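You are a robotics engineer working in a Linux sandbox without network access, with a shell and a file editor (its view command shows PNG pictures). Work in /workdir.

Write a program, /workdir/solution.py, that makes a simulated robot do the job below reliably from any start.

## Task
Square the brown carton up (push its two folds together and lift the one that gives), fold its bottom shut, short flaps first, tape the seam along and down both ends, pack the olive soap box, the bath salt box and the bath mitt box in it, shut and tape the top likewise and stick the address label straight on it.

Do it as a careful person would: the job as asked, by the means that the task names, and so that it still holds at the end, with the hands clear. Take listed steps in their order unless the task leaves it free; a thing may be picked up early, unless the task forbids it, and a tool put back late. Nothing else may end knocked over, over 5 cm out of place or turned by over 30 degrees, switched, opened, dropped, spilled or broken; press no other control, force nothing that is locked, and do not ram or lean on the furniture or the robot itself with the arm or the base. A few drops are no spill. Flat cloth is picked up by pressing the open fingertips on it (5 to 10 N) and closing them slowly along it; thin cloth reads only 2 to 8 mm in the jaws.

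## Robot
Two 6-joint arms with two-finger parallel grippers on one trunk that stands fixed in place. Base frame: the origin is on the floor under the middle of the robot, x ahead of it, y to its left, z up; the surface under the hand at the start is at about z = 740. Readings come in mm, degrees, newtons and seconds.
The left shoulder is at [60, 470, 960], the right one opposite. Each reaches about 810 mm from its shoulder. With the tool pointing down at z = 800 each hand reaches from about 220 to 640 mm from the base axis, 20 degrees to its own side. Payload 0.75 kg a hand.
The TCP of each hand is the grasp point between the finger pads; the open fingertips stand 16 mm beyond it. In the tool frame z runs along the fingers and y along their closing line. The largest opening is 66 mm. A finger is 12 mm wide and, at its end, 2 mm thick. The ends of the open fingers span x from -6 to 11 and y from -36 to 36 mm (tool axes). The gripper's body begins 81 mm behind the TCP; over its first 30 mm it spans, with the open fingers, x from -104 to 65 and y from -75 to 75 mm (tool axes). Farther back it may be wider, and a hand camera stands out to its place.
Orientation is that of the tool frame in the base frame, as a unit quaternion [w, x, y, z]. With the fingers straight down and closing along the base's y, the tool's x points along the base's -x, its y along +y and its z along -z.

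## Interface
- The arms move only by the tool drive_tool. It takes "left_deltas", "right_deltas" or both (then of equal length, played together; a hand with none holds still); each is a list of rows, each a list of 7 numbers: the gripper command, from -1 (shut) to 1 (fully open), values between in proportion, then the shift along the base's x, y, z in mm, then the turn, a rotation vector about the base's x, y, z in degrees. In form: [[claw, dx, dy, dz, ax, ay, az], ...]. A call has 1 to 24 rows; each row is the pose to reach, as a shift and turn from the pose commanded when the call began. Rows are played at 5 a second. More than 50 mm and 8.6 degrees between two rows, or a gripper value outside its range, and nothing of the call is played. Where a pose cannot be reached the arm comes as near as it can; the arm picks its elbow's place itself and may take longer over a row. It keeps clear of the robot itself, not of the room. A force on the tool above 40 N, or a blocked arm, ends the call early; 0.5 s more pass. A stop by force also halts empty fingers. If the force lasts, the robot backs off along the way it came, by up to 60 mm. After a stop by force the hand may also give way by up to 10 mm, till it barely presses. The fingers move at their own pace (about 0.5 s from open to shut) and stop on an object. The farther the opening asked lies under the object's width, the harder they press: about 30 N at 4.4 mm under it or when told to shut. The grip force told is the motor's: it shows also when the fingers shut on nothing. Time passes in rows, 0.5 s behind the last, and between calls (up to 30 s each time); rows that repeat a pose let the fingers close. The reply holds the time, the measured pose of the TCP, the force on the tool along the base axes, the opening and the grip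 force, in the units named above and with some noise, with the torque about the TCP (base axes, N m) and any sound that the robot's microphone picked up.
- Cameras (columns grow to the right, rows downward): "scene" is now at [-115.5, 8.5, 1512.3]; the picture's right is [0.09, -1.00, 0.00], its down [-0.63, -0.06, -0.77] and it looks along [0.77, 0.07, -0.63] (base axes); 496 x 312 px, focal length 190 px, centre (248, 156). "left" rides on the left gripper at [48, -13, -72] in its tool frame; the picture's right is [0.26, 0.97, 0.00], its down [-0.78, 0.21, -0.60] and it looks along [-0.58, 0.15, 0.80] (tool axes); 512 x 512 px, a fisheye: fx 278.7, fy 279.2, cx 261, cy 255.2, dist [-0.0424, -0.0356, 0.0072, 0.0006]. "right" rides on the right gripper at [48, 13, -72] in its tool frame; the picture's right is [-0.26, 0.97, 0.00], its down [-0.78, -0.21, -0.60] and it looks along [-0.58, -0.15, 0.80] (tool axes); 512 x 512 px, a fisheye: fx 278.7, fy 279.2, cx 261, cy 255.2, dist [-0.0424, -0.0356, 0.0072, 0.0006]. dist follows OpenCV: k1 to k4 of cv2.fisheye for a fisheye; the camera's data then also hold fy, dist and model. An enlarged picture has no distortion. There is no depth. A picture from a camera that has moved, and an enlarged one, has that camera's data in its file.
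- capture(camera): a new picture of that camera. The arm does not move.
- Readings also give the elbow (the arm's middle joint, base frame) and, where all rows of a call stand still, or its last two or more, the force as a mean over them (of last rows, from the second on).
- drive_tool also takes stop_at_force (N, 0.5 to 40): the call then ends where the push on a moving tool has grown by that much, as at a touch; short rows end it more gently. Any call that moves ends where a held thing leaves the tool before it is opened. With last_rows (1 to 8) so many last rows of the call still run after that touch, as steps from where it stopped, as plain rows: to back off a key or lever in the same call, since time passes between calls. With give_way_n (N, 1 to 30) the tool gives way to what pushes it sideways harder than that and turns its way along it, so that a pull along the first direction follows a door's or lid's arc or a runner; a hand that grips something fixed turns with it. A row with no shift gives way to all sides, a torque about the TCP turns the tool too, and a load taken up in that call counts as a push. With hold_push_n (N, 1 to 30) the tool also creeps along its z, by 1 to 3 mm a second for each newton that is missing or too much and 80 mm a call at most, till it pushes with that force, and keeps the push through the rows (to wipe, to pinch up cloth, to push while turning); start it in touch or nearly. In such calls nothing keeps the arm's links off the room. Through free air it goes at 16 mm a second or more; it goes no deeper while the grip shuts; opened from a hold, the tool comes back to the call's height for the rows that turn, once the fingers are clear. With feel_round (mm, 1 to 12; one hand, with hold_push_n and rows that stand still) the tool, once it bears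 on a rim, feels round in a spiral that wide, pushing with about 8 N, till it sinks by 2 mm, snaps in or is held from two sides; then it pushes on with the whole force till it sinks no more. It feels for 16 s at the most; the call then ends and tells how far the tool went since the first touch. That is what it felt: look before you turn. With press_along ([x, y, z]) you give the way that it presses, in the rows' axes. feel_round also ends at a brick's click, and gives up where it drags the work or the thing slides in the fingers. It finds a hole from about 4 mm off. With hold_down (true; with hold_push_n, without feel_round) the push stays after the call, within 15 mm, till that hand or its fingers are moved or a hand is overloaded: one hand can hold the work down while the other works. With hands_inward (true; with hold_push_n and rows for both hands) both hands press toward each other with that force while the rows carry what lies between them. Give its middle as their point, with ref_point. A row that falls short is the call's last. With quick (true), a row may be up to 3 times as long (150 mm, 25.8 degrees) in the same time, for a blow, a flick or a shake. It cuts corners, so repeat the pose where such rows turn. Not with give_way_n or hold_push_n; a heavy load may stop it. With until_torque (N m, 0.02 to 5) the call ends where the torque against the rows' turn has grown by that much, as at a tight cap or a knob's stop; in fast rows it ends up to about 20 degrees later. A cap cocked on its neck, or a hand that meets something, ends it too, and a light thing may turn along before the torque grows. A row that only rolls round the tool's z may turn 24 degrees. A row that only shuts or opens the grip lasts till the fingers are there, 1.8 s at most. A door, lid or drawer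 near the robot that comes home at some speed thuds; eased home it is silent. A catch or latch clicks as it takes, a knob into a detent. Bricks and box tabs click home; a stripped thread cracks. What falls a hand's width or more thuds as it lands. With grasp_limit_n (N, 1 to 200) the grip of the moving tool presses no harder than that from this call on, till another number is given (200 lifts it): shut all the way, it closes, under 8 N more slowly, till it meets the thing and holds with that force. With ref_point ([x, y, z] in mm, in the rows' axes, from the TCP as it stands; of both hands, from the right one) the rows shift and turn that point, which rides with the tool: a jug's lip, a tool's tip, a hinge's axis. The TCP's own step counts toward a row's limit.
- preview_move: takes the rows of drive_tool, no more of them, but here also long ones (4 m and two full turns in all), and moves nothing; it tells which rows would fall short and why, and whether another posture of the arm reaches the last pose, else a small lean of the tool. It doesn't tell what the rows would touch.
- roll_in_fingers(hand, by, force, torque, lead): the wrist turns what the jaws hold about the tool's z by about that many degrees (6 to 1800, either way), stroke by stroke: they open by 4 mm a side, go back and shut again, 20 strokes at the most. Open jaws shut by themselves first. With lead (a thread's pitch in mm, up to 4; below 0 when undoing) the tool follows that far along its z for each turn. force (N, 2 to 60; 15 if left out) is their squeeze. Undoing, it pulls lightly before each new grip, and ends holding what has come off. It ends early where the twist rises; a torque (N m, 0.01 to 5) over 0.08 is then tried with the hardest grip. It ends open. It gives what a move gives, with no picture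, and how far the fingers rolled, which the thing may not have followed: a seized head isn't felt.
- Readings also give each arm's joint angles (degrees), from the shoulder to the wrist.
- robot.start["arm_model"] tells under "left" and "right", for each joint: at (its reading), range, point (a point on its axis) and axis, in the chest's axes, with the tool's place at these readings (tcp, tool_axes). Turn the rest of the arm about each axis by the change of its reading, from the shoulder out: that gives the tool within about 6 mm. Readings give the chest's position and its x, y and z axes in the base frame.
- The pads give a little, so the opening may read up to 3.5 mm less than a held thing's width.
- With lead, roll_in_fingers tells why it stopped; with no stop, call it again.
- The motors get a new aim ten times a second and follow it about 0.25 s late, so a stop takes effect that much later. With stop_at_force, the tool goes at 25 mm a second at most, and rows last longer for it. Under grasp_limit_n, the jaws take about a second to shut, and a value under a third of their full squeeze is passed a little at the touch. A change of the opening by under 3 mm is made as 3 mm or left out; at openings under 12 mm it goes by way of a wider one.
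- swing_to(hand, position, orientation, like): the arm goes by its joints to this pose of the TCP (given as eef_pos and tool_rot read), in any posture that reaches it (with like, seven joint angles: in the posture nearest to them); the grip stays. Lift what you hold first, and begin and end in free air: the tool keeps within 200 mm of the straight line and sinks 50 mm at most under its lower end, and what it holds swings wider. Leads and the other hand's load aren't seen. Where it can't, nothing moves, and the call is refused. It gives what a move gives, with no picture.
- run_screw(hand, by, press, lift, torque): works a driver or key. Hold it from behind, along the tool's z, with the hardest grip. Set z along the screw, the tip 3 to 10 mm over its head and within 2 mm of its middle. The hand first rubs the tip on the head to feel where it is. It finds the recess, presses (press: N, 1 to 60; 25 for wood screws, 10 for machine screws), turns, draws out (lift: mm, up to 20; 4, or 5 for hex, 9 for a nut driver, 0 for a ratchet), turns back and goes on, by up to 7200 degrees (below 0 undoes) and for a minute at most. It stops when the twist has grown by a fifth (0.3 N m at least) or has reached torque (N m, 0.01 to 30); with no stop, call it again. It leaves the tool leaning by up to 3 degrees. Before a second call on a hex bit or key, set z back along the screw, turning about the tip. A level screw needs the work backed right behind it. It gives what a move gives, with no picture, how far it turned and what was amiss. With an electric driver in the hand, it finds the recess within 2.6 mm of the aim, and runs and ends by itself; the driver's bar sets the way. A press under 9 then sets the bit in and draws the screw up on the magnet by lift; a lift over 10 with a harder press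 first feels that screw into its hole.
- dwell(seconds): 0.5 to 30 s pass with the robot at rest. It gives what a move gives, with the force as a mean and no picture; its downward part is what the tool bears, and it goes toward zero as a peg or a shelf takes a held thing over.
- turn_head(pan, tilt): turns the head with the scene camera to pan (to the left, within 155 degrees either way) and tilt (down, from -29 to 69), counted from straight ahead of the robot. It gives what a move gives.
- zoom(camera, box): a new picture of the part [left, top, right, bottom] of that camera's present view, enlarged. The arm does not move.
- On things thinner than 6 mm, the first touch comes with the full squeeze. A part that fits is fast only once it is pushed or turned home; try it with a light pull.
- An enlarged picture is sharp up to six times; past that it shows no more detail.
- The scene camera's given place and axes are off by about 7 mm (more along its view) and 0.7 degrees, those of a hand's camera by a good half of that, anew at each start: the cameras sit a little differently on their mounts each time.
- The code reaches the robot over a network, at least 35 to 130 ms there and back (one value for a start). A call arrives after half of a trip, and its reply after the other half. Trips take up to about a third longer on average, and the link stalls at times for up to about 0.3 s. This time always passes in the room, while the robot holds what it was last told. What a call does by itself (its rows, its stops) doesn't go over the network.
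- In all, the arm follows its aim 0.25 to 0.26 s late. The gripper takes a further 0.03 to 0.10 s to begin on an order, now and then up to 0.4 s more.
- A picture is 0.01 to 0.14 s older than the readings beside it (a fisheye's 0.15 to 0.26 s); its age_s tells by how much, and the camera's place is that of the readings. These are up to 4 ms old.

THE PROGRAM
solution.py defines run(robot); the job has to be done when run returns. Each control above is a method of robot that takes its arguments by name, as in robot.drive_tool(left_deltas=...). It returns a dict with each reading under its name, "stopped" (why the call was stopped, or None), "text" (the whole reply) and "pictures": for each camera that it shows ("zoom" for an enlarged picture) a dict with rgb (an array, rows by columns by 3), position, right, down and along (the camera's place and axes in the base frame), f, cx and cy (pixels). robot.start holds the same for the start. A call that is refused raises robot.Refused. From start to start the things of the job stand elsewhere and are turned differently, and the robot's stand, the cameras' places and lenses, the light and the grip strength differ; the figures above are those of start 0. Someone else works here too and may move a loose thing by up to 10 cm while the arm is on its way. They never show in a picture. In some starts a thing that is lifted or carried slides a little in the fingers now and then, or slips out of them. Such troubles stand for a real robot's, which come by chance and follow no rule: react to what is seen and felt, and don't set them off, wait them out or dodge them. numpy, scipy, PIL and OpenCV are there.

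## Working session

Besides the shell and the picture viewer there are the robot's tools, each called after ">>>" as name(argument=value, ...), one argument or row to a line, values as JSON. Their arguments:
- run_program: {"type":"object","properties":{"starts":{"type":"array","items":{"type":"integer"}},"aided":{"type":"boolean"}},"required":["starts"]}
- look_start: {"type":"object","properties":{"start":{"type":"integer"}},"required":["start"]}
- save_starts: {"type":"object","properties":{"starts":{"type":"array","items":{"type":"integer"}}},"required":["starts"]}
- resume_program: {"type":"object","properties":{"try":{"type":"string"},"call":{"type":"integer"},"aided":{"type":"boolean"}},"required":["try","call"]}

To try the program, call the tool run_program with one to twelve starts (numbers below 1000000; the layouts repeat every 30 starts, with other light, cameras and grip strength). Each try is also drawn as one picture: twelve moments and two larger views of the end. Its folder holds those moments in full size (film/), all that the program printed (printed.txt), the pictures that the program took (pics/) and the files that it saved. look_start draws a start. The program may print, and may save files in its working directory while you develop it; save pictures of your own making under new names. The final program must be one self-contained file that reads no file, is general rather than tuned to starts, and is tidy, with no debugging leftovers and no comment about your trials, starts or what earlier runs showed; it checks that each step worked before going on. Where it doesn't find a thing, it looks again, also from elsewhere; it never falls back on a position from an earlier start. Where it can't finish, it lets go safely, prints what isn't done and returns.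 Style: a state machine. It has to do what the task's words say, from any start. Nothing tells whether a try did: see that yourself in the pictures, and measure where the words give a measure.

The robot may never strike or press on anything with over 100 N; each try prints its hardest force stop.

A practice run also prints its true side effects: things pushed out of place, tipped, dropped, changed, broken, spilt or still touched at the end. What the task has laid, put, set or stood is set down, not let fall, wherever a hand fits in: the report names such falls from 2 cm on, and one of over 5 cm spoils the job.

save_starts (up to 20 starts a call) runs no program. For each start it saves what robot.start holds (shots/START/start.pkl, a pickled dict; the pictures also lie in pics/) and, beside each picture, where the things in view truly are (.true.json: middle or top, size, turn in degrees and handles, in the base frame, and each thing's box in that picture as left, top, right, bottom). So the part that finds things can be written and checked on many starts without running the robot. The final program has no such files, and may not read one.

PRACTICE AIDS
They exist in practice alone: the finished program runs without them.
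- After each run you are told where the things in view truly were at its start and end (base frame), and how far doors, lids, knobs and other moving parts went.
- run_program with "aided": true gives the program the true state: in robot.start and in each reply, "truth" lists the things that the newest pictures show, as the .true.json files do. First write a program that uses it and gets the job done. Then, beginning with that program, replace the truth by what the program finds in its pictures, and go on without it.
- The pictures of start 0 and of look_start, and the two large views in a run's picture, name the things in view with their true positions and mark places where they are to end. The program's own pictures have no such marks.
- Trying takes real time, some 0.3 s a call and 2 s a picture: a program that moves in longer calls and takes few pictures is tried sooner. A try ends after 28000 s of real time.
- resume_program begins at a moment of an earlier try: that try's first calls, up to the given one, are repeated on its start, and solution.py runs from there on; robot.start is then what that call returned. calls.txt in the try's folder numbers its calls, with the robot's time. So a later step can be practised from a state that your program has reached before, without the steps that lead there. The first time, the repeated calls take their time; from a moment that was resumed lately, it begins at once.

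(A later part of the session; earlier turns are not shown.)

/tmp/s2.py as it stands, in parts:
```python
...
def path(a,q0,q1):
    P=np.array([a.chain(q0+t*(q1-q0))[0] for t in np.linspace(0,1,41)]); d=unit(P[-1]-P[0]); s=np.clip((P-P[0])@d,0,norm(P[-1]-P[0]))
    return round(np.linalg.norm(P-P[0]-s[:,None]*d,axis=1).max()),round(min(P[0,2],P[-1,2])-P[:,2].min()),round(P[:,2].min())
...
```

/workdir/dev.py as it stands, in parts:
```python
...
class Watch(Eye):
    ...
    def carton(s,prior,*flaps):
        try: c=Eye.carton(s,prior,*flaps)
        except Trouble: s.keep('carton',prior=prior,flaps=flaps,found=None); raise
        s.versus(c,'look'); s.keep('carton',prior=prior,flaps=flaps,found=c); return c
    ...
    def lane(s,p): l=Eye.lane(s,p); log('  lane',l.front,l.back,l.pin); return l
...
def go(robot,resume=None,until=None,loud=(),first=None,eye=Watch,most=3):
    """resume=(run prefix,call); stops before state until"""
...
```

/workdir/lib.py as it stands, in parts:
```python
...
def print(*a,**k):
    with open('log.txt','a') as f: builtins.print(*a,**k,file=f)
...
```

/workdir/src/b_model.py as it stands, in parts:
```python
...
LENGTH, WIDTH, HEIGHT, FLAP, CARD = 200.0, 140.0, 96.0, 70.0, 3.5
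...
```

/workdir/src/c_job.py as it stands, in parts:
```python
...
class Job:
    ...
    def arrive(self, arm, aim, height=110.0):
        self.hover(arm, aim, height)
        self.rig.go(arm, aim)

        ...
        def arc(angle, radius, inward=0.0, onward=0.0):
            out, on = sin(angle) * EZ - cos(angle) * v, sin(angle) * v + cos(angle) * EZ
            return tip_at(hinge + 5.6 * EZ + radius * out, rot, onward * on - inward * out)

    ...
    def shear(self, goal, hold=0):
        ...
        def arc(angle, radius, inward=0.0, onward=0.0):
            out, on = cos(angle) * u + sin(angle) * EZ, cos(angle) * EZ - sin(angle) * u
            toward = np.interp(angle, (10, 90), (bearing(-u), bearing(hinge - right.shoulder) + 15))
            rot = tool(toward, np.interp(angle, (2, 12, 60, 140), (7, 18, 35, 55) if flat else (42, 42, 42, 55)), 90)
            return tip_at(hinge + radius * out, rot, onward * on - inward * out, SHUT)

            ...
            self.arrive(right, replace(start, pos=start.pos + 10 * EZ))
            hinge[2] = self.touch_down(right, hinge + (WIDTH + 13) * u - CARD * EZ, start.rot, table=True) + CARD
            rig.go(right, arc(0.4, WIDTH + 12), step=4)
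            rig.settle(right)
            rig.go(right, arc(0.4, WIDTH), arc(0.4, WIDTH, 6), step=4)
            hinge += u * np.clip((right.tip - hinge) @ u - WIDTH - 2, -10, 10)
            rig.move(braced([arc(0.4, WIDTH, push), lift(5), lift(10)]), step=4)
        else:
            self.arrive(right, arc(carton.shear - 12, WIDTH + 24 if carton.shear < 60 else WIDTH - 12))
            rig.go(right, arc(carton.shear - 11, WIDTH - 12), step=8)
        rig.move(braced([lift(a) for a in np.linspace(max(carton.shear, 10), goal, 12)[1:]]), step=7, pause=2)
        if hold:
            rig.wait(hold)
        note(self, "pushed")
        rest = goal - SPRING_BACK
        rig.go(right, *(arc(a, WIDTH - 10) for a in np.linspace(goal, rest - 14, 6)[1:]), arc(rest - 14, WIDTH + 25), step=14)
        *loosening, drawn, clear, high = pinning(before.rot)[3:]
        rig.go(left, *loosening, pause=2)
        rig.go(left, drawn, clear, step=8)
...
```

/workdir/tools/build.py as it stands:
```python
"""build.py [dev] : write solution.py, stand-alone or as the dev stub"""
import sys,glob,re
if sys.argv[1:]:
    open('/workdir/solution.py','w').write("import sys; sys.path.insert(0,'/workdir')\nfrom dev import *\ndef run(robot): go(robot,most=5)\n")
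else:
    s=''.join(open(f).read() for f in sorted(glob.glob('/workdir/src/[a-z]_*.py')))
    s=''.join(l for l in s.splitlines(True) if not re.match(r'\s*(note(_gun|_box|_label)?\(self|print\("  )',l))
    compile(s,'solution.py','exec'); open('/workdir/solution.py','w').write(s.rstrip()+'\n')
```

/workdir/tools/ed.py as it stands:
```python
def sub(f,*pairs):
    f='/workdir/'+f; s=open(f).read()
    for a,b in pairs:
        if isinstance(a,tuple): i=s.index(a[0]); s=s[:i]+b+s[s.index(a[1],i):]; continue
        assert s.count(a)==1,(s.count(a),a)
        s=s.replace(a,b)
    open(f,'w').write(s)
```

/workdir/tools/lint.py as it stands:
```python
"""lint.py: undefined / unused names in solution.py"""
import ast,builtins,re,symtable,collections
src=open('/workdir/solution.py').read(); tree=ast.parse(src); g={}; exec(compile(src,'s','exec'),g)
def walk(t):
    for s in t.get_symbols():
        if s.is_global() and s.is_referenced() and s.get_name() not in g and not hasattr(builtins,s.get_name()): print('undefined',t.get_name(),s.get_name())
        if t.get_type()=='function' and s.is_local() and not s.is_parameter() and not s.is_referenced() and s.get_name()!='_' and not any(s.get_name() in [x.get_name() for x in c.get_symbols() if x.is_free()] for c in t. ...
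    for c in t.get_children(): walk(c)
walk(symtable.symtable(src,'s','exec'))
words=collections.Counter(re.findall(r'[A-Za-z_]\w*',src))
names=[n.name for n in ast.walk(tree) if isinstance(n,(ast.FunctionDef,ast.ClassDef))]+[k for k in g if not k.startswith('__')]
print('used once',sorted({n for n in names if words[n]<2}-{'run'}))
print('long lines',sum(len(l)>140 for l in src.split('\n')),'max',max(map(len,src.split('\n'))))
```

View /workdir/v/a.png

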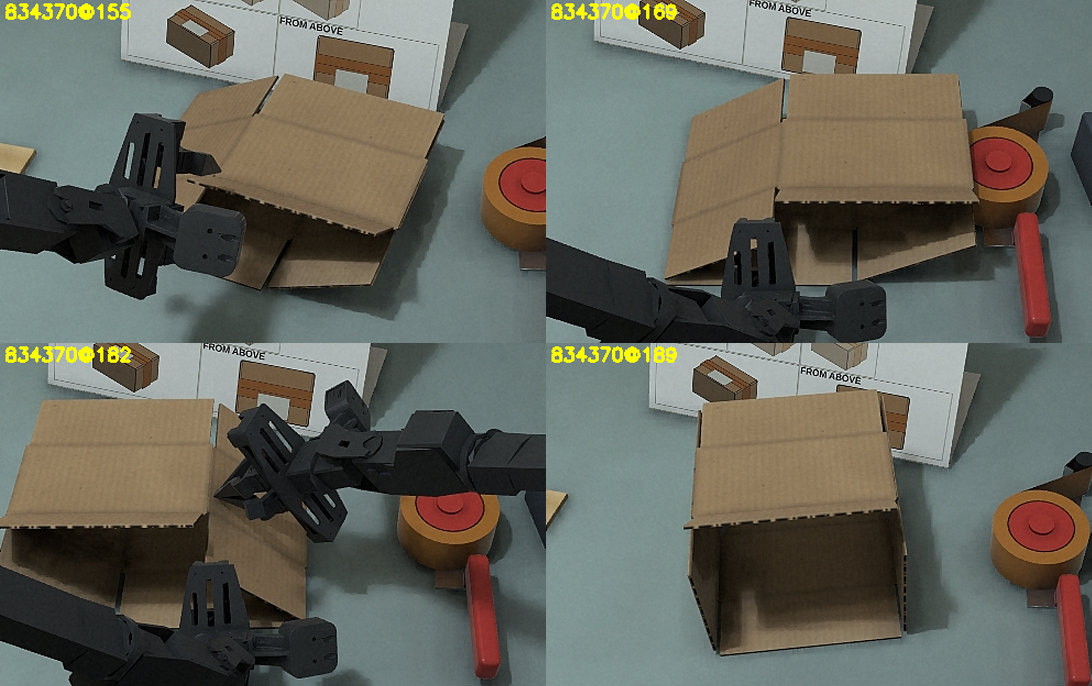

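```bash
cd /workdir; python3 - <<'E'
import sys; sys.path.insert(0,'tools')
from ed import sub
sub('src/c_job.py',
("""            self.arrive(right, arc(carton.shear - 12, WIDTH + 24 if carton.shear < 60 else WIDTH - 12))
            rig.go(right, arc(carton.shear - 11, WIDTH - 12), step=8)
""","""            over_gun = (hinge + (WIDTH + 34) * u)[1] < self.lane.gun_side
            below = max(carton.shear - 12, over_gun * (24 - 2 * self.attempt))
            self.arrive(right, arc(below, WIDTH + 24 if carton.shear < 60 else WIDTH - 12))
            rig.go(right, arc(below + 1, WIDTH - 12), step=8)
"""))
E
cat > solution.py <<'E'
import sys; sys.path.insert(0,'/workdir')
from dev import *
def run(robot): go(robot,most=5,until='stand_up',loud=('square',))
E
```

```text
(no output)
```

>>> run_program(
  starts=[834370,809200,835313,241230,155199],
  aided=true,
)

```text
start 834370: the program ran to its end; ended at 323 s after 188 calls; force stops 0; side effects: none; picture: runs/104_start834370/film.png
truly, at the start (base frame, mm): brown carton middle [433.0, 193.0, 742.0], turned -76.0 degrees; olive soap box middle [400.0, 567.0, 776.0], turned -103.0 degrees; brown carton inside top [392.0, 183.0, 813.0], turned -76.0 degrees; bath salt box middle [467.0, 511.0, 781.0], turned -103.0 degrees; bath mitt box middle [551.0, 527.0, 779.0], turned -103.0 degrees; address label middle [432.0, -325.0, 815.0], turned -81.0 degrees; brown carton back bottom flap middle [385.0, 37.0, 751.0], turned to 0.0 degrees (shut 90.0, open 0.0); brown carton front bottom flap middle [352.0, 173.0, 742.0], turned to 0.0 degrees (shut 90.0, open 0.0); brown carton left bottom flap middle [348.0, 203.0, 748.0], turned to 0.0 degrees (shut 90.0, open 0.0); brown carton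 back wall middle [467.0, 57.0, 751.0], turned to 178.0 degrees (shut 90.0, open 0.0); brown carton left wall middle [426.0, 222.0, 748.0], turned to 2.0 degrees (shut 90.0, open 0.0); red tape gun middle [425.0, -163.0, 769.0], turned -2.0 degrees; brown carton back top flap middle [548.0, 77.0, 751.0], turned to 0.0 degrees (shut 90.0, open 0.0); brown carton front top flap middle [515.0, 213.0, 742.0], turned to 0.0 degrees (shut 90.0, open 0.0); brown carton left top flap middle [504.0, 241.0, 748.0], turned to 0.0 degrees (shut 90.0, open 0.0); gift board middle [471.0, 530.0, 744.0], turned -103.0 degrees
truly, at the end (base frame, mm): brown carton middle [464.0, 111.0, 742.0], turned -83.0 degrees; olive soap box middle [400.0, 567.0, 776.0], turned -103.0 degrees; brown carton inside top [422.0, 106.0, 814.0], turned -83.0 degrees; bath salt box middle [467.0, 511.0, 781.0], turned -103.0 degrees; bath mitt box middle [551.0, 527.0, 779.0], turned -103.0 degrees; address label middle [432.0, -325.0, 815.0], turned -81.0 degrees; gift board middle [471.0, 530.0, 744.0], turned -103.0 degrees
truly, parts that move: brown carton back bottom flap turns from 90 (shut) to 0 (open) degrees: 0 at the start, -78 to 0.5 on the way, -35.5 at the end; brown carton front bottom flap turns from 90 (shut) to 0 (open) degrees: 0 at the start, -0.1 to 0 on the way, -0 at the end; brown carton left bottom flap turns from 90 (shut) to 0 (open) degrees: 0 at the start, 0 to 0 on the way, 0 at the end; brown carton back wall turns from 90 (shut) to 0 (open) degrees: 178 at the start, 45 to 178 on the way, 89.3 at the end; brown carton left wall turns from 90 (shut) to 0 (open) degrees: 2 at the start, 2 to 135 on the way, 90.7 at the end; brown carton back top flap turns from 90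 (shut) to 0 (open) degrees: 0 at the start, 0 to 0 on the way, 0 at the end; brown carton front top flap turns from 90 (shut) to 0 (open) degrees: 0 at the start, 0 to 0.3 on the way, 0.3 at the end; brown carton left top flap turns from 90 (shut) to 0 (open) degrees: 0 at the start, 0 to 0 on the way, 0 at the end

start 809200: the program ran to its end; ended at 317 s after 186 calls; force stops 0; side effects: none; picture: runs/104_start809200/film.png
truly, at the start (base frame, mm): brown carton middle [433.0, 193.0, 742.0], turned -76.0 degrees; olive soap box middle [400.0, 567.0, 776.0], turned -103.0 degrees; brown carton inside top [392.0, 183.0, 813.0], turned -76.0 degrees; bath salt box middle [467.0, 511.0, 781.0], turned -103.0 degrees; bath mitt box middle [551.0, 527.0, 779.0], turned -103.0 degrees; address label middle [432.0, -325.0, 815.0], turned -81.0 degrees; brown carton back bottom flap middle [385.0, 37.0, 751.0], turned to 0.0 degrees (shut 90.0, open 0.0); brown carton front bottom flap middle [352.0, 173.0, 742.0], turned to 0.0 degrees (shut 90.0, open 0.0); brown carton left bottom flap middle [348.0, 203.0, 748.0], turned to 0.0 degrees (shut 90.0, open 0.0); brown carton back wall middle [467.0, 57.0, 751.0], turned to 178.0 degrees (shut 90.0, open 0.0); gift board middle [471.0, 530.0, 744.0], turned -103.0 degrees; brown carton left wall middle [426.0, 222.0, 748.0], turned to 2.0 degrees (shut 90.0, open 0.0); red tape gun middle [425.0, -163.0, 769.0], turned -2.0 degrees; brown carton back top flap middle [548.0, 77.0, 751.0], turned to 0.0 degrees (shut 90.0, open 0.0); brown carton left top flap middle [504.0, 241.0, 748.0], turned to 0.0 degrees (shut 90.0, open 0.0); label feeder middle [470.0, -319.0, 777.0], turned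 -81.0 degrees
truly, at the end (base frame, mm): brown carton middle [455.0, 113.0, 742.0], turned -87.0 degrees; olive soap box middle [400.0, 567.0, 776.0], turned -103.0 degrees; brown carton inside top [413.0, 110.0, 814.0], turned -87.0 degrees; bath salt box middle [467.0, 511.0, 781.0], turned -103.0 degrees; bath mitt box middle [551.0, 527.0, 779.0], turned -103.0 degrees; address label middle [432.0, -325.0, 815.0], turned -81.0 degrees; gift board middle [471.0, 530.0, 744.0], turned -103.0 degrees
truly, parts that move: brown carton back bottom flap turns from 90 (shut) to 0 (open) degrees: 0 at the start, -77.2 to 0.5 on the way, -35.8 at the end; brown carton front bottom flap turns from 90 (shut) to 0 (open) degrees: 0 at the start, -0.1 to 0.1 on the way, -0 at the end; brown carton left bottom flap turns from 90 (shut) to 0 (open) degrees: 0 at the start, 0 to 0 on the way, 0 at the end; brown carton back wall turns from 90 (shut) to 0 (open) degrees: 178 at the start, 45 to 178 on the way, 88.6 at the end; brown carton left wall turns from 90 (shut) to 0 (open) degrees: 2 at the start, 2 to 135 on the way, 91.4 at the end; brown carton back top flap turns from 90 (shut) to 0 (open) degrees: 0 at the start, 0 to 0 on the way, 0 at the end; brown carton left top flap turns from 90 (shut) to 0 (open) degrees: 0 at the start, 0 to 0 on the way, 0 at the end; brown carton front top flap turns from 90 (shut) to 0 (open) degrees: 0 at the start, 0 to 0 on the way, 0 at the end

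start 835313: the program ran to its end; ended at 291 s after 173 calls; force stops 0; side effects: none; picture: runs/104_start835313/film.png
truly, at the start (base frame, mm): brown carton middle [453.0, 92.0, 742.0], turned -92.0 degrees; olive soap box middle [582.0, 370.0, 776.0], turned 118.0 degrees; brown carton inside top [411.0, 94.0, 813.0], turned -92.0 degrees; bath salt box middle [494.0, 369.0, 781.0], turned 118.0 degrees; bath mitt box middle [442.0, 301.0, 779.0], turned 118.0 degrees; address label middle [428.0, -436.0, 815.0], turned -76.0 degrees; brown carton back bottom flap middle [365.0, -45.0, 751.0], turned to 0.0 degrees (shut 90.0, open 0.0); brown carton back wall middle [449.0, -48.0, 751.0], turned to 178.0 degrees (shut 90.0, open 0.0); brown carton front bottom flap middle [370.0, 95.0, 742.0], turned to 0.0 degrees (shut 90.0, open 0.0); red tape gun middle [429.0, -237.0, 769.0], turned 4.0 degrees; brown carton back top flap middle [533.0, -50.0, 751.0], turned to 0.0 degrees (shut 90.0, open 0.0); brown carton left bottom flap middle [374.0, 125.0, 748.0], turned to 0.0 degrees (shut 90.0, open 0.0); gift board middle [503.0, 351.0, 744.0], turned 118.0 degrees; brown carton left wall middle [454.0, 122.0, 748.0], turned to 2.0 degrees (shut 90.0, open 0.0); brown carton front top flap middle [537.0, 90.0, 742.0], turned to 0.0 degrees (shut 90.0, open 0.0); brown carton left top flap middle [534.0, 120.0, 748.0], turned to 0.0 degrees (shut 90.0, open 0.0)
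truly, at the end (base frame, mm): brown carton middle [467.0, 48.0, 742.0], turned -82.0 degrees; olive soap box middle [582.0, 370.0, 776.0], turned 118.0 degrees; brown carton inside top [425.0, 42.0, 814.0], turned -82.0 degrees; bath salt box middle [494.0, 369.0, 781.0], turned 118.0 degrees; bath mitt box middle [442.0, 301.0, 779.0], turned 118.0 degrees; address label middle [428.0, -436.0, 815.0], turned -76.0 degrees; label feeder middle [465.0, -426.0, 777.0], turned -76.0 degrees
truly, parts that move: brown carton back bottom flap turns from 90 (shut) to 0 (open) degrees: 0 at the start, -80.8 to 0.6 on the way, -35.4 at the end; brown carton back wall turns from 90 (shut) to 0 (open) degrees: 178 at the start, 45 to 178 on the way, 89.8 at the end; brown carton front bottom flap turns from 90 (shut) to 0 (open) degrees: 0 at the start, -0.1 to 0.1 on the way, -0 at the end; brown carton back top flap turns from 90 (shut) to 0 (open) degrees: 0 at the start, 0 to 0 on the way, 0 at the end; brown carton left bottom flap turns from 90 (shut) to 0 (open) degrees: 0 at the start, 0 to 0 on the way, 0 at the end; brown carton left wall turns from 90 (shut) to 0 (open) degrees: 2 at the start, 2 to 135 on the way, 90.2 at the end; brown carton front top flap turns from 90 (shut) to 0 (open) degrees: 0 at the start, 0 to 0.2 on the way, 0.2 at the end; brown carton left top flap turns from 90 (shut) to 0 (open) degrees: 0 at the start, 0 to 0 on the way, 0 at the end

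start 241230: the program ran to its end; ended at 320 s after 183 calls; force stops 0; side effects: none; picture: runs/104_start241230/film.png
truly, at the start (base frame, mm): brown carton middle [391.0, 262.0, 742.0], turned -69.0 degrees; olive soap box middle [541.0, 544.0, 776.0], turned 111.0 degrees; brown carton inside top [352.0, 247.0, 813.0], turned -69.0 degrees; bath salt box middle [454.0, 553.0, 781.0], turned 111.0 degrees; bath mitt box middle [394.0, 492.0, 779.0], turned 111.0 degrees; address label middle [409.0, -316.0, 815.0], turned -117.0 degrees; brown carton back bottom flap middle [362.0, 101.0, 751.0], turned to 0.0 degrees (shut 90.0, open 0.0); brown carton back wall middle [441.0, 131.0, 751.0], turned to 178.0 degrees (shut 90.0, open 0.0); red tape gun middle [424.0, -161.0, 769.0], turned 1.0 degrees; brown carton left wall middle [380.0, 290.0, 748.0], turned to 2.0 degrees (shut 90.0, open 0.0); brown carton left bottom flap middle [305.0, 261.0, 748.0], turned to 0.0 degrees (shut 90.0, open 0.0); brown carton left top flap middle [455.0, 318.0, 748.0], turned to 0.0 degrees (shut 90.0, open 0.0); brown carton back top flap middle [519.0, 161.0, 751.0], turned to 0.0 degrees (shut 90.0, open 0.0); brown carton front bottom flap middle [313.0, 232.0, 742.0], turned to 0.0 degrees (shut 90.0, open 0.0); brown carton front top flap middle [469.0, 292.0, 742.0], turned to 0.0 degrees (shut 90.0, open 0.0); gift board middle [461.0, 534.0, 744.0], turned 111.0 degrees
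truly, at the end (base frame, mm): brown carton middle [460.0, 119.0, 742.0], turned -85.0 degrees; olive soap box middle [541.0, 544.0, 776.0], turned 111.0 degrees; brown carton inside top [418.0, 115.0, 814.0], turned -85.0 degrees; bath salt box middle [454.0, 553.0, 781.0], turned 111.0 degrees; bath mitt box middle [394.0, 492.0, 779.0], turned 111.0 degrees; address label middle [409.0, -316.0, 815.0], turned -117.0 degrees; gift board middle [461.0, 534.0, 744.0], turned 111.0 degrees
truly, parts that move: brown carton back bottom flap turns from 90 (shut) to 0 (open) degrees: 0 at the start, -76.9 to 0.6 on the way, -36.1 at the end; brown carton back wall turns from 90 (shut) to 0 (open) degrees: 178 at the start, 45 to 178 on the way, 89.4 at the end; brown carton left wall turns from 90 (shut) to 0 (open) degrees: 2 at the start, 2 to 135 on the way, 90.6 at the end; brown carton left bottom flap turns from 90 (shut) to 0 (open) degrees: 0 at the start, 0 to 0 on the way, 0 at the end; brown carton left top flap turns from 90 (shut) to 0 (open) degrees: 0 at the start, 0 to 0 on the way, 0 at the end; brown carton back top flap turns from 90 (shut) to 0 (open) degrees: 0 at the start, 0 to 0 on the way, 0 at the end; brown carton front bottom flap turns from 90 (shut) to 0 (open) degrees: 0 at the start, -0.1 to 0.1 on the way, -0 at the end; brown carton front top flap turns from 90 (shut) to 0 (open) degrees: 0 at the start, 0 to 0.5 on the way, 0.5 at the end

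start 155199: the program ran to its end; ended at 338 s after 198 calls; force stops 0; side effects: none; picture: runs/104_start155199/film.png
truly, at the start (base frame, mm): brown carton middle [454.0, -33.0, 742.0], turned -72.0 degrees; olive soap box middle [493.0, 191.0, 776.0], turned -11.0 degrees; brown carton inside top [414.0, -46.0, 813.0], turned -72.0 degrees; bath salt box middle [547.0, 260.0, 781.0], turned -11.0 degrees; bath mitt box middle [527.0, 343.0, 779.0], turned -11.0 degrees; address label middle [462.0, -558.0, 815.0], turned -67.0 degrees; brown carton back bottom flap middle [417.0, -192.0, 751.0], turned to 0.0 degrees (shut 90.0, open 0.0); brown carton front bottom flap middle [374.0, -59.0, 742.0], turned to 0.0 degrees (shut 90.0, open 0.0); brown carton left bottom flap middle [369.0, -29.0, 748.0], turned to 0.0 degrees (shut 90.0, open 0.0); brown carton left wall middle [445.0, -5.0, 748.0], turned to 2.0 degrees (shut 90.0, open 0.0); brown carton back wall middle [497.0, -167.0, 751.0], turned to 178.0 degrees (shut 90.0, open 0.0); red tape gun middle [433.0, -337.0, 769.0], turned -14.0 degrees; brown carton left top flap middle [521.0, 20.0, 748.0], turned to 0.0 degrees (shut 90.0, open 0.0); brown carton front top flap middle [534.0, -8.0, 742.0], turned to 0.0 degrees (shut 90.0, open 0.0); gift board middle [527.0, 264.0, 744.0], turned -11.0 degrees; brown carton back top flap middle [577.0, -141.0, 751.0], turned to 0.0 degrees (shut 90.0, open 0.0)
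truly, at the end (base frame, mm): brown carton middle [468.0, -43.0, 742.0], turned -88.0 degrees; olive soap box middle [493.0, 191.0, 776.0], turned -11.0 degrees; brown carton inside top [426.0, -45.0, 814.0], turned -88.0 degrees; bath salt box middle [547.0, 260.0, 781.0], turned -11.0 degrees; bath mitt box middle [527.0, 343.0, 779.0], turned -11.0 degrees; address label middle [462.0, -558.0, 815.0], turned -67.0 degrees; label feeder middle [497.0, -543.0, 777.0], turned -67.0 degrees
truly, parts that move: brown carton back bottom flap turns from 90 (shut) to 0 (open) degrees: 0 at the start, -87.9 to 0.4 on the way, -49.7 at the end; brown carton front bottom flap turns from 90 (shut) to 0 (open) degrees: 0 at the start, -0.1 to 0.2 on the way, -0 at the end; brown carton left bottom flap turns from 90 (shut) to 0 (open) degrees: 0 at the start, 0 to 0 on the way, 0 at the end; brown carton left wall turns from 90 (shut) to 0 (open) degrees: 2 at the start, 2 to 135 on the way, 91.2 at the end; brown carton back wall turns from 90 (shut) to 0 (open) degrees: 178 at the start, 45 to 178 on the way, 88.8 at the end; brown carton left top flap turns from 90 (shut) to 0 (open) degrees: 0 at the start, 0 to 0 on the way, 0 at the end; brown carton front top flap turns from 90 (shut) to 0 (open) degrees: 0 at the start, 0 to 0.2 on the way, 0.2 at the end; brown carton back top flap turns from 90 (shut) to 0 (open) degrees: 0 at the start, 0 to 0 on the way, 0 at the end
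```

```bash
cd /workdir; cp v/solution_101.py solution.py; for d in runs/104_*; do echo "### $d"; awk '/^== square/{p=1} p' $d/log.txt | grep -v ' L p' | cut -c1-150 | head -16; done
```

```text
### runs/104_start155199
== square @175
  pin 358 0
  conf[178] mid(466,-111,777) u-90 uz=0 vz=0 th=28 B(0,0,-51,0) T(0,0,0,0)  ERR(0,-1,-2) yaw0 th-1 
[185] swing R p(446,-309,926) e[ 1.2  2.3 -1. ] F(1,0,3) w0.0 
[186] drive R p(445,-308,816) e[-0.3  3.4 -0.3] F(1,-1,4) w0.0 
[187] drive R p(447,-277,806) e[ 2.1 -0.2  0.1] F(-7,-4,4) w0.0 
[190] dwell 
  pushed[191] mid(470,8,793) u-88 uz=-0 vz=-0 th=135 B(0,0,-50,0) T(0,0,0,0)
[192] drive R p(440,-212,909) e[-0.6  2.7 -1.4] F(1,0,-6) w0.0 
[197] swing R p(254,-651,1100) e[ 3.7 -1.2  0.5] F(1,-1,-4) w0.0 
  look[198] mid(469,-39,813) u-87 uz=0 vz=0 th=87 B(0,0,-48,0) T(0,0,0,0)  err(1,8,0) yaw1 tilt0
== stand_up @198
### runs/104_start241230
== square @161
  pin 354 0
  conf[164] mid(461,50,781) u-90 uz=0 vz=0 th=32 B(0,0,-36,0) T(0,0,0,0)  ERR(-1,4,1) yaw0 th1 
[170] swing R p(449,-159,934) e[ 8.4 -5.8  7.4] F(-6,-3,1) w0.0 
[171] drive R p(450,-160,823) e[ 9.2 -6.7  6.5] F(2,0,4) w0.0 
[172] drive R p(453,-126,812) e[12.5 -7.   7. ] F(-5,-5,4) w0.0 
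[175] dwell 
  pushed[176] mid(464,164,793) u-89 uz=-0 vz=-0 th=135 B(0,0,-36,0) T(0,0,0,0)
[177] drive R p(446,-68,910) e[  8.2 -10.7  -0. ] F(6,5,-4) w0.0 
[182] swing R p(251,-644,1100) e[0.6 5.5 0.4] F(4,-4,2) w0.0 
  look[183] mid(461,122,813) u-84 uz=0 vz=0 th=94 B(0,0,-33,0) T(0,0,0,0)  err(1,-2,0) yaw1 tilt0
== stand_up @183
### runs/104_start809200
== square @164
  pin 356 0
  conf[167] mid(466,50,788) u-89 uz=0 vz=0 th=39 B(0,0,-36,0) T(0,0,0,0)  ERR(8,1,-2) yaw1 th-2 
[173] swing R p(445,-154,946) e[-2.1 -2.2  4. ] F(-6,-4,0) w0.0 
[174] drive R p(447,-152,839) e[-0.3  0.8  6.7] F(2,1,3) w0.0 
[175] drive R p(447,-120,824) e[ 1.1 -0.6  6.3] F(-6,-5,3) w0.0 
[178] dwell 
  pushed[179] mid(459,160,793) u-89 uz=-0 vz=-0 th=135 B(0,0,-36,0) T(0,0,0,0)
[180] drive R p(443,-67,912) e[-0.1 -3.4  1.9] F(8,6,-4) w0.0 
[185] swing R p(247,-644,1103) e[-2.9  5.8  2.6] F(5,-4,3) w0.0 
  look[186] mid(461,117,813) u-87 uz=0 vz=0 th=90 B(0,0,-33,0) T(0,0,0,0)  err(6,4,0) yaw0 tilt0
== stand_up @186
### runs/104_start834370
== square @165
  pin 362 0
  conf[168] mid(468,49,790) u-88 uz=0 vz=0 th=42 B(0,0,-36,0) T(0,0,0,0)  ERR(5,2,-1) yaw2 th-1 
[174] swing R p(449,-154,948) e[-2.  -2.4  3.5] F(-7,-5,0) w0.0 
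[175] drive R p(452,-151,842) e[1.4 0.8 7. ] F(1,1,2) w0.0 
[176] drive R p(452,-120,825) e[ 1.  -1.   5.4] F(-6,-4,3) w0.0 
[179] dwell 
  pushed[180] mid(464,157,793) u-88 uz=-0 vz=-0 th=135 B(0,0,-36,0) T(0,0,0,0)
[181] drive R p(447,-67,912) e[-0.8 -2.3  1.7] F(8,7,-3) w0.0 
[186] swing R p(247,-644,1102) e[-3.1  5.7  2. ] F(5,-4,3) w0.0 
  look[187] mid(471,114,813) u-83 uz=0 vz=0 th=92 B(0,0,-33,0) T(0,0,0,0)  err(7,1,0) yaw-0 tilt0
== stand_up @187
### runs/104_start835313
== square @150
  pin 363 0
  conf[153] mid(472,-21,789) u-89 uz=0 vz=0 th=41 B(0,0,-36,0) T(0,0,0,0)  ERR(-1,-2,-1) yaw2 th-1 
[160] swing R p(460,-222,946) e[5.8 0.4 0.7] F(1,0,3) w0.0 
[161] drive R p(460,-223,836) e[ 5.5 -0.6  0.6] F(2,0,3) w0.0 
[162] drive R p(460,-191,819) e[ 6.2 -0.6 -0.2] F(-6,-3,3) w0.0 
[165] dwell 
  pushed[166] mid(475,90,793) u-89 uz=-0 vz=-0 th=135 B(0,0,-35,0) T(0,0,0,0)
[167] drive R p(454,-136,908) e[ 4.4 -0.4 -1.6] F(3,3,-4) w0.0 
[172] swing R p(256,-651,1100) e[ 6.2 -1.  -0.3] F(5,-4,2) w0.0 
  look[173] mid(467,47,814) u-82 uz=0 vz=0 th=90 B(0,0,-33,0) T(0,0,0,0)  err(0,-1,0) yaw0 tilt0
== stand_up @173
```

```bash
cd /workdir; python3 tools/build.py; python3 tools/lint.py; cp solution.py v/solution_105.py; md5sum solution.py; diff v/solution_101.py solution.py; grep -nE 'open\(|note\(|note_|/workdir|truth|pickle' solution.py; grep -n 'print(' solution.py
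python3 - <<'E'
import random,glob
used={int(d.split('start')[1]) for d in glob.glob('/workdir/runs/*start*')}
r=random.Random(105); L=list(range(30)); r.shuffle(L); o=[]
for l in L:
    while (s:=r.randrange(1000,33000)*30+l) in used: pass
    o.append(s)
print(o[:10],L[:10]); print(o[10:20],L[10:20]); print(o[20:],L[20:])
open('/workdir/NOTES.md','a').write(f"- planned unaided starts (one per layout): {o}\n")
E
```

```text
undefined top x
undefined top y
undefined top side
undefined top z
undefined top dx
undefined top dy
undefined top dz
undefined top angle
undefined top back
unused local deltas pos
unused local deltas rot
unused local eased arm
unused local move i
unused local corners across
unused local outline steps
unused local turning_places spot
unused local fingertips near
unused local fit_carton rounds
unused local parts placed
unused local calibrate reach
unused local calibrate good
unused local residuals width
unused local held_gun body_score
unused local covered axes
unused local lying_guesses lying
unused local review_turn spot
unused local review_turn direction
unused local slide_flat spot
unused local slide_flat drop
unused local slide_flat pull
unused local genexpr tilt
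unused local genexpr roll
unused local genexpr aside
unused local genexpr tilt
unused local short_fold inward
unused local hand_over before
unused local genexpr shift
unused local genexpr sideways
unused local genexpr delay
unused local roller_at roller
unused local take_label laying
unused local genexpr route
unused local genexpr rot
used once ['__post_init__']
long lines 0 max 140
0fbc0b6060a3e49963c215b3f1ddea81  solution.py
583a584,589
>     def gap(self, aim):
>         """How near the hand comes to the standing carton, its flaps taken as shut."""
>         balls = hand_balls(aim) - self.middle
>         beyond = np.column_stack([np.abs(balls @ self.axes[:, ::2]), balls[:, 2]]) - vec(LENGTH, WIDTH, HEIGHT) / 2 - CARD
>         return np.min(np.linalg.norm(np.maximum(beyond, 0), axis=1) - HAND_BALLS[:, 3])
> 
643a650
> ON_NOSE, SWUNG_ASIDE = 80.0, 52.0
690,692c697,702
<     def tipped(self, angle, height=0.0):
<         """Aim with the gun tipped up on its nose, a little aside from the feeder: so its weight does not twist it in the jaws."""
<         axes = turn(EZ, -0.65 * angle) @ turn(self.axes @ heading(55), angle) @ self.axes
---
>     def tipped(self, angle, height=0.0, delay=0.0):
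>         """Aim with the gun tipped up on its nose, so that its weight does not twist it in the jaws.
> 
>         Tipped farther than delay, it also swings aside from the feeder.
>         """
>         axes = turn(EZ, -np.interp(angle, (delay, ON_NOSE), (0, SWUNG_ASIDE))) @ turn(self.axes @ heading(55), angle) @ self.axes
775c785
<         y = max(min(wish - (x - 360) / 2, leftmost), self.gun.origin[1] + 192)
---
>         y = max(min(wish - (x - 360) / 2, leftmost), (self.gun.origin + self.gun.axes @ GUN_GRASP)[1] + 218)
1288c1298
< TAPE_END, TAPE_PRESS, MOST_PIVOT, ON_NOSE = 55.0, 8.0, 13.0, 80.0
---
> TAPE_END, TAPE_PRESS, MOST_PIVOT = 55.0, 8.0, 13.0
1657,1658c1667,1670
<             self.arrive(right, arc(carton.shear - 12, WIDTH + 24 if carton.shear < 60 else WIDTH - 12))
<             rig.go(right, arc(carton.shear - 11, WIDTH - 12), step=8)
---
>             over_gun = (hinge + (WIDTH + 34) * u)[1] < self.lane.gun_side
>             below = max(carton.shear - 12, over_gun * (24 - 2 * self.attempt))
>             self.arrive(right, arc(below, WIDTH + 24 if carton.shear < 60 else WIDTH - 12))
>             rig.go(right, arc(below + 1, WIDTH - 12), step=8)
1945c1957
<         rig.go(right, *(gun.tipped(angle) for angle in np.linspace(5, ON_NOSE, 9)), step=14, swivel=5)
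---
>         rig.go(right, *self.tipping()[1:], step=14, swivel=5)
1952a1965,1971
>     def tipping(self):
>         """Aims from the lying gun to the one on its nose. Beside the carton, the hand rises before it swings aside."""
>         gun = self.gun
>         routes = ([gun.slipped(gun.pivot * (angle / ON_NOSE - 1)).tipped(angle, delay=delay) for angle in np.linspace(0, ON_NOSE, 13)]
>                   for delay in (0, 7, 14, 20))
>         return max(routes, key=lambda route: (self.right.least_bend(route) > 0, min(*map(self.carton.gap, route), 25)))
> 
2126,2127c2145
<         tipping = [gun.slipped(gun.pivot * (angle / ON_NOSE - 1)).tipped(angle) for angle in np.linspace(ON_NOSE, 0, 10)[1:]]
<         rig.go(right, *tipping, step=12, swivel=5)
---
>         rig.go(right, *self.tipping()[-2::-1], step=12, swivel=5)
270:        The robot keeps its hands off itself by its readings, so there has to be room by these as well as in truth.
1122:    def note_touch(self, arm, z):
1498:            self.eye.note_touch(arm, TABLE + 0.5)
1366:            print(f"{state.replace('_', ' ')}: {trouble}")
1414:        print("Not done: " + ", ".join(self.doubtful + self.to_do))
[725054, 209993, 631628, 335557, 973460, 929274, 832894, 546861, 931753, 276585] [14, 23, 8, 7, 20, 24, 4, 21, 13, 15]
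[90126, 943639, 351751, 840302, 644232, 956207, 144477, 382205, 839212, 743290] [6, 19, 1, 2, 12, 17, 27, 5, 22, 10]
[782306, 691126, 894879, 212430, 989763, 855475, 989249, 840881, 753708, 946648] [26, 16, 9, 0, 3, 25, 29, 11, 18, 28]
```

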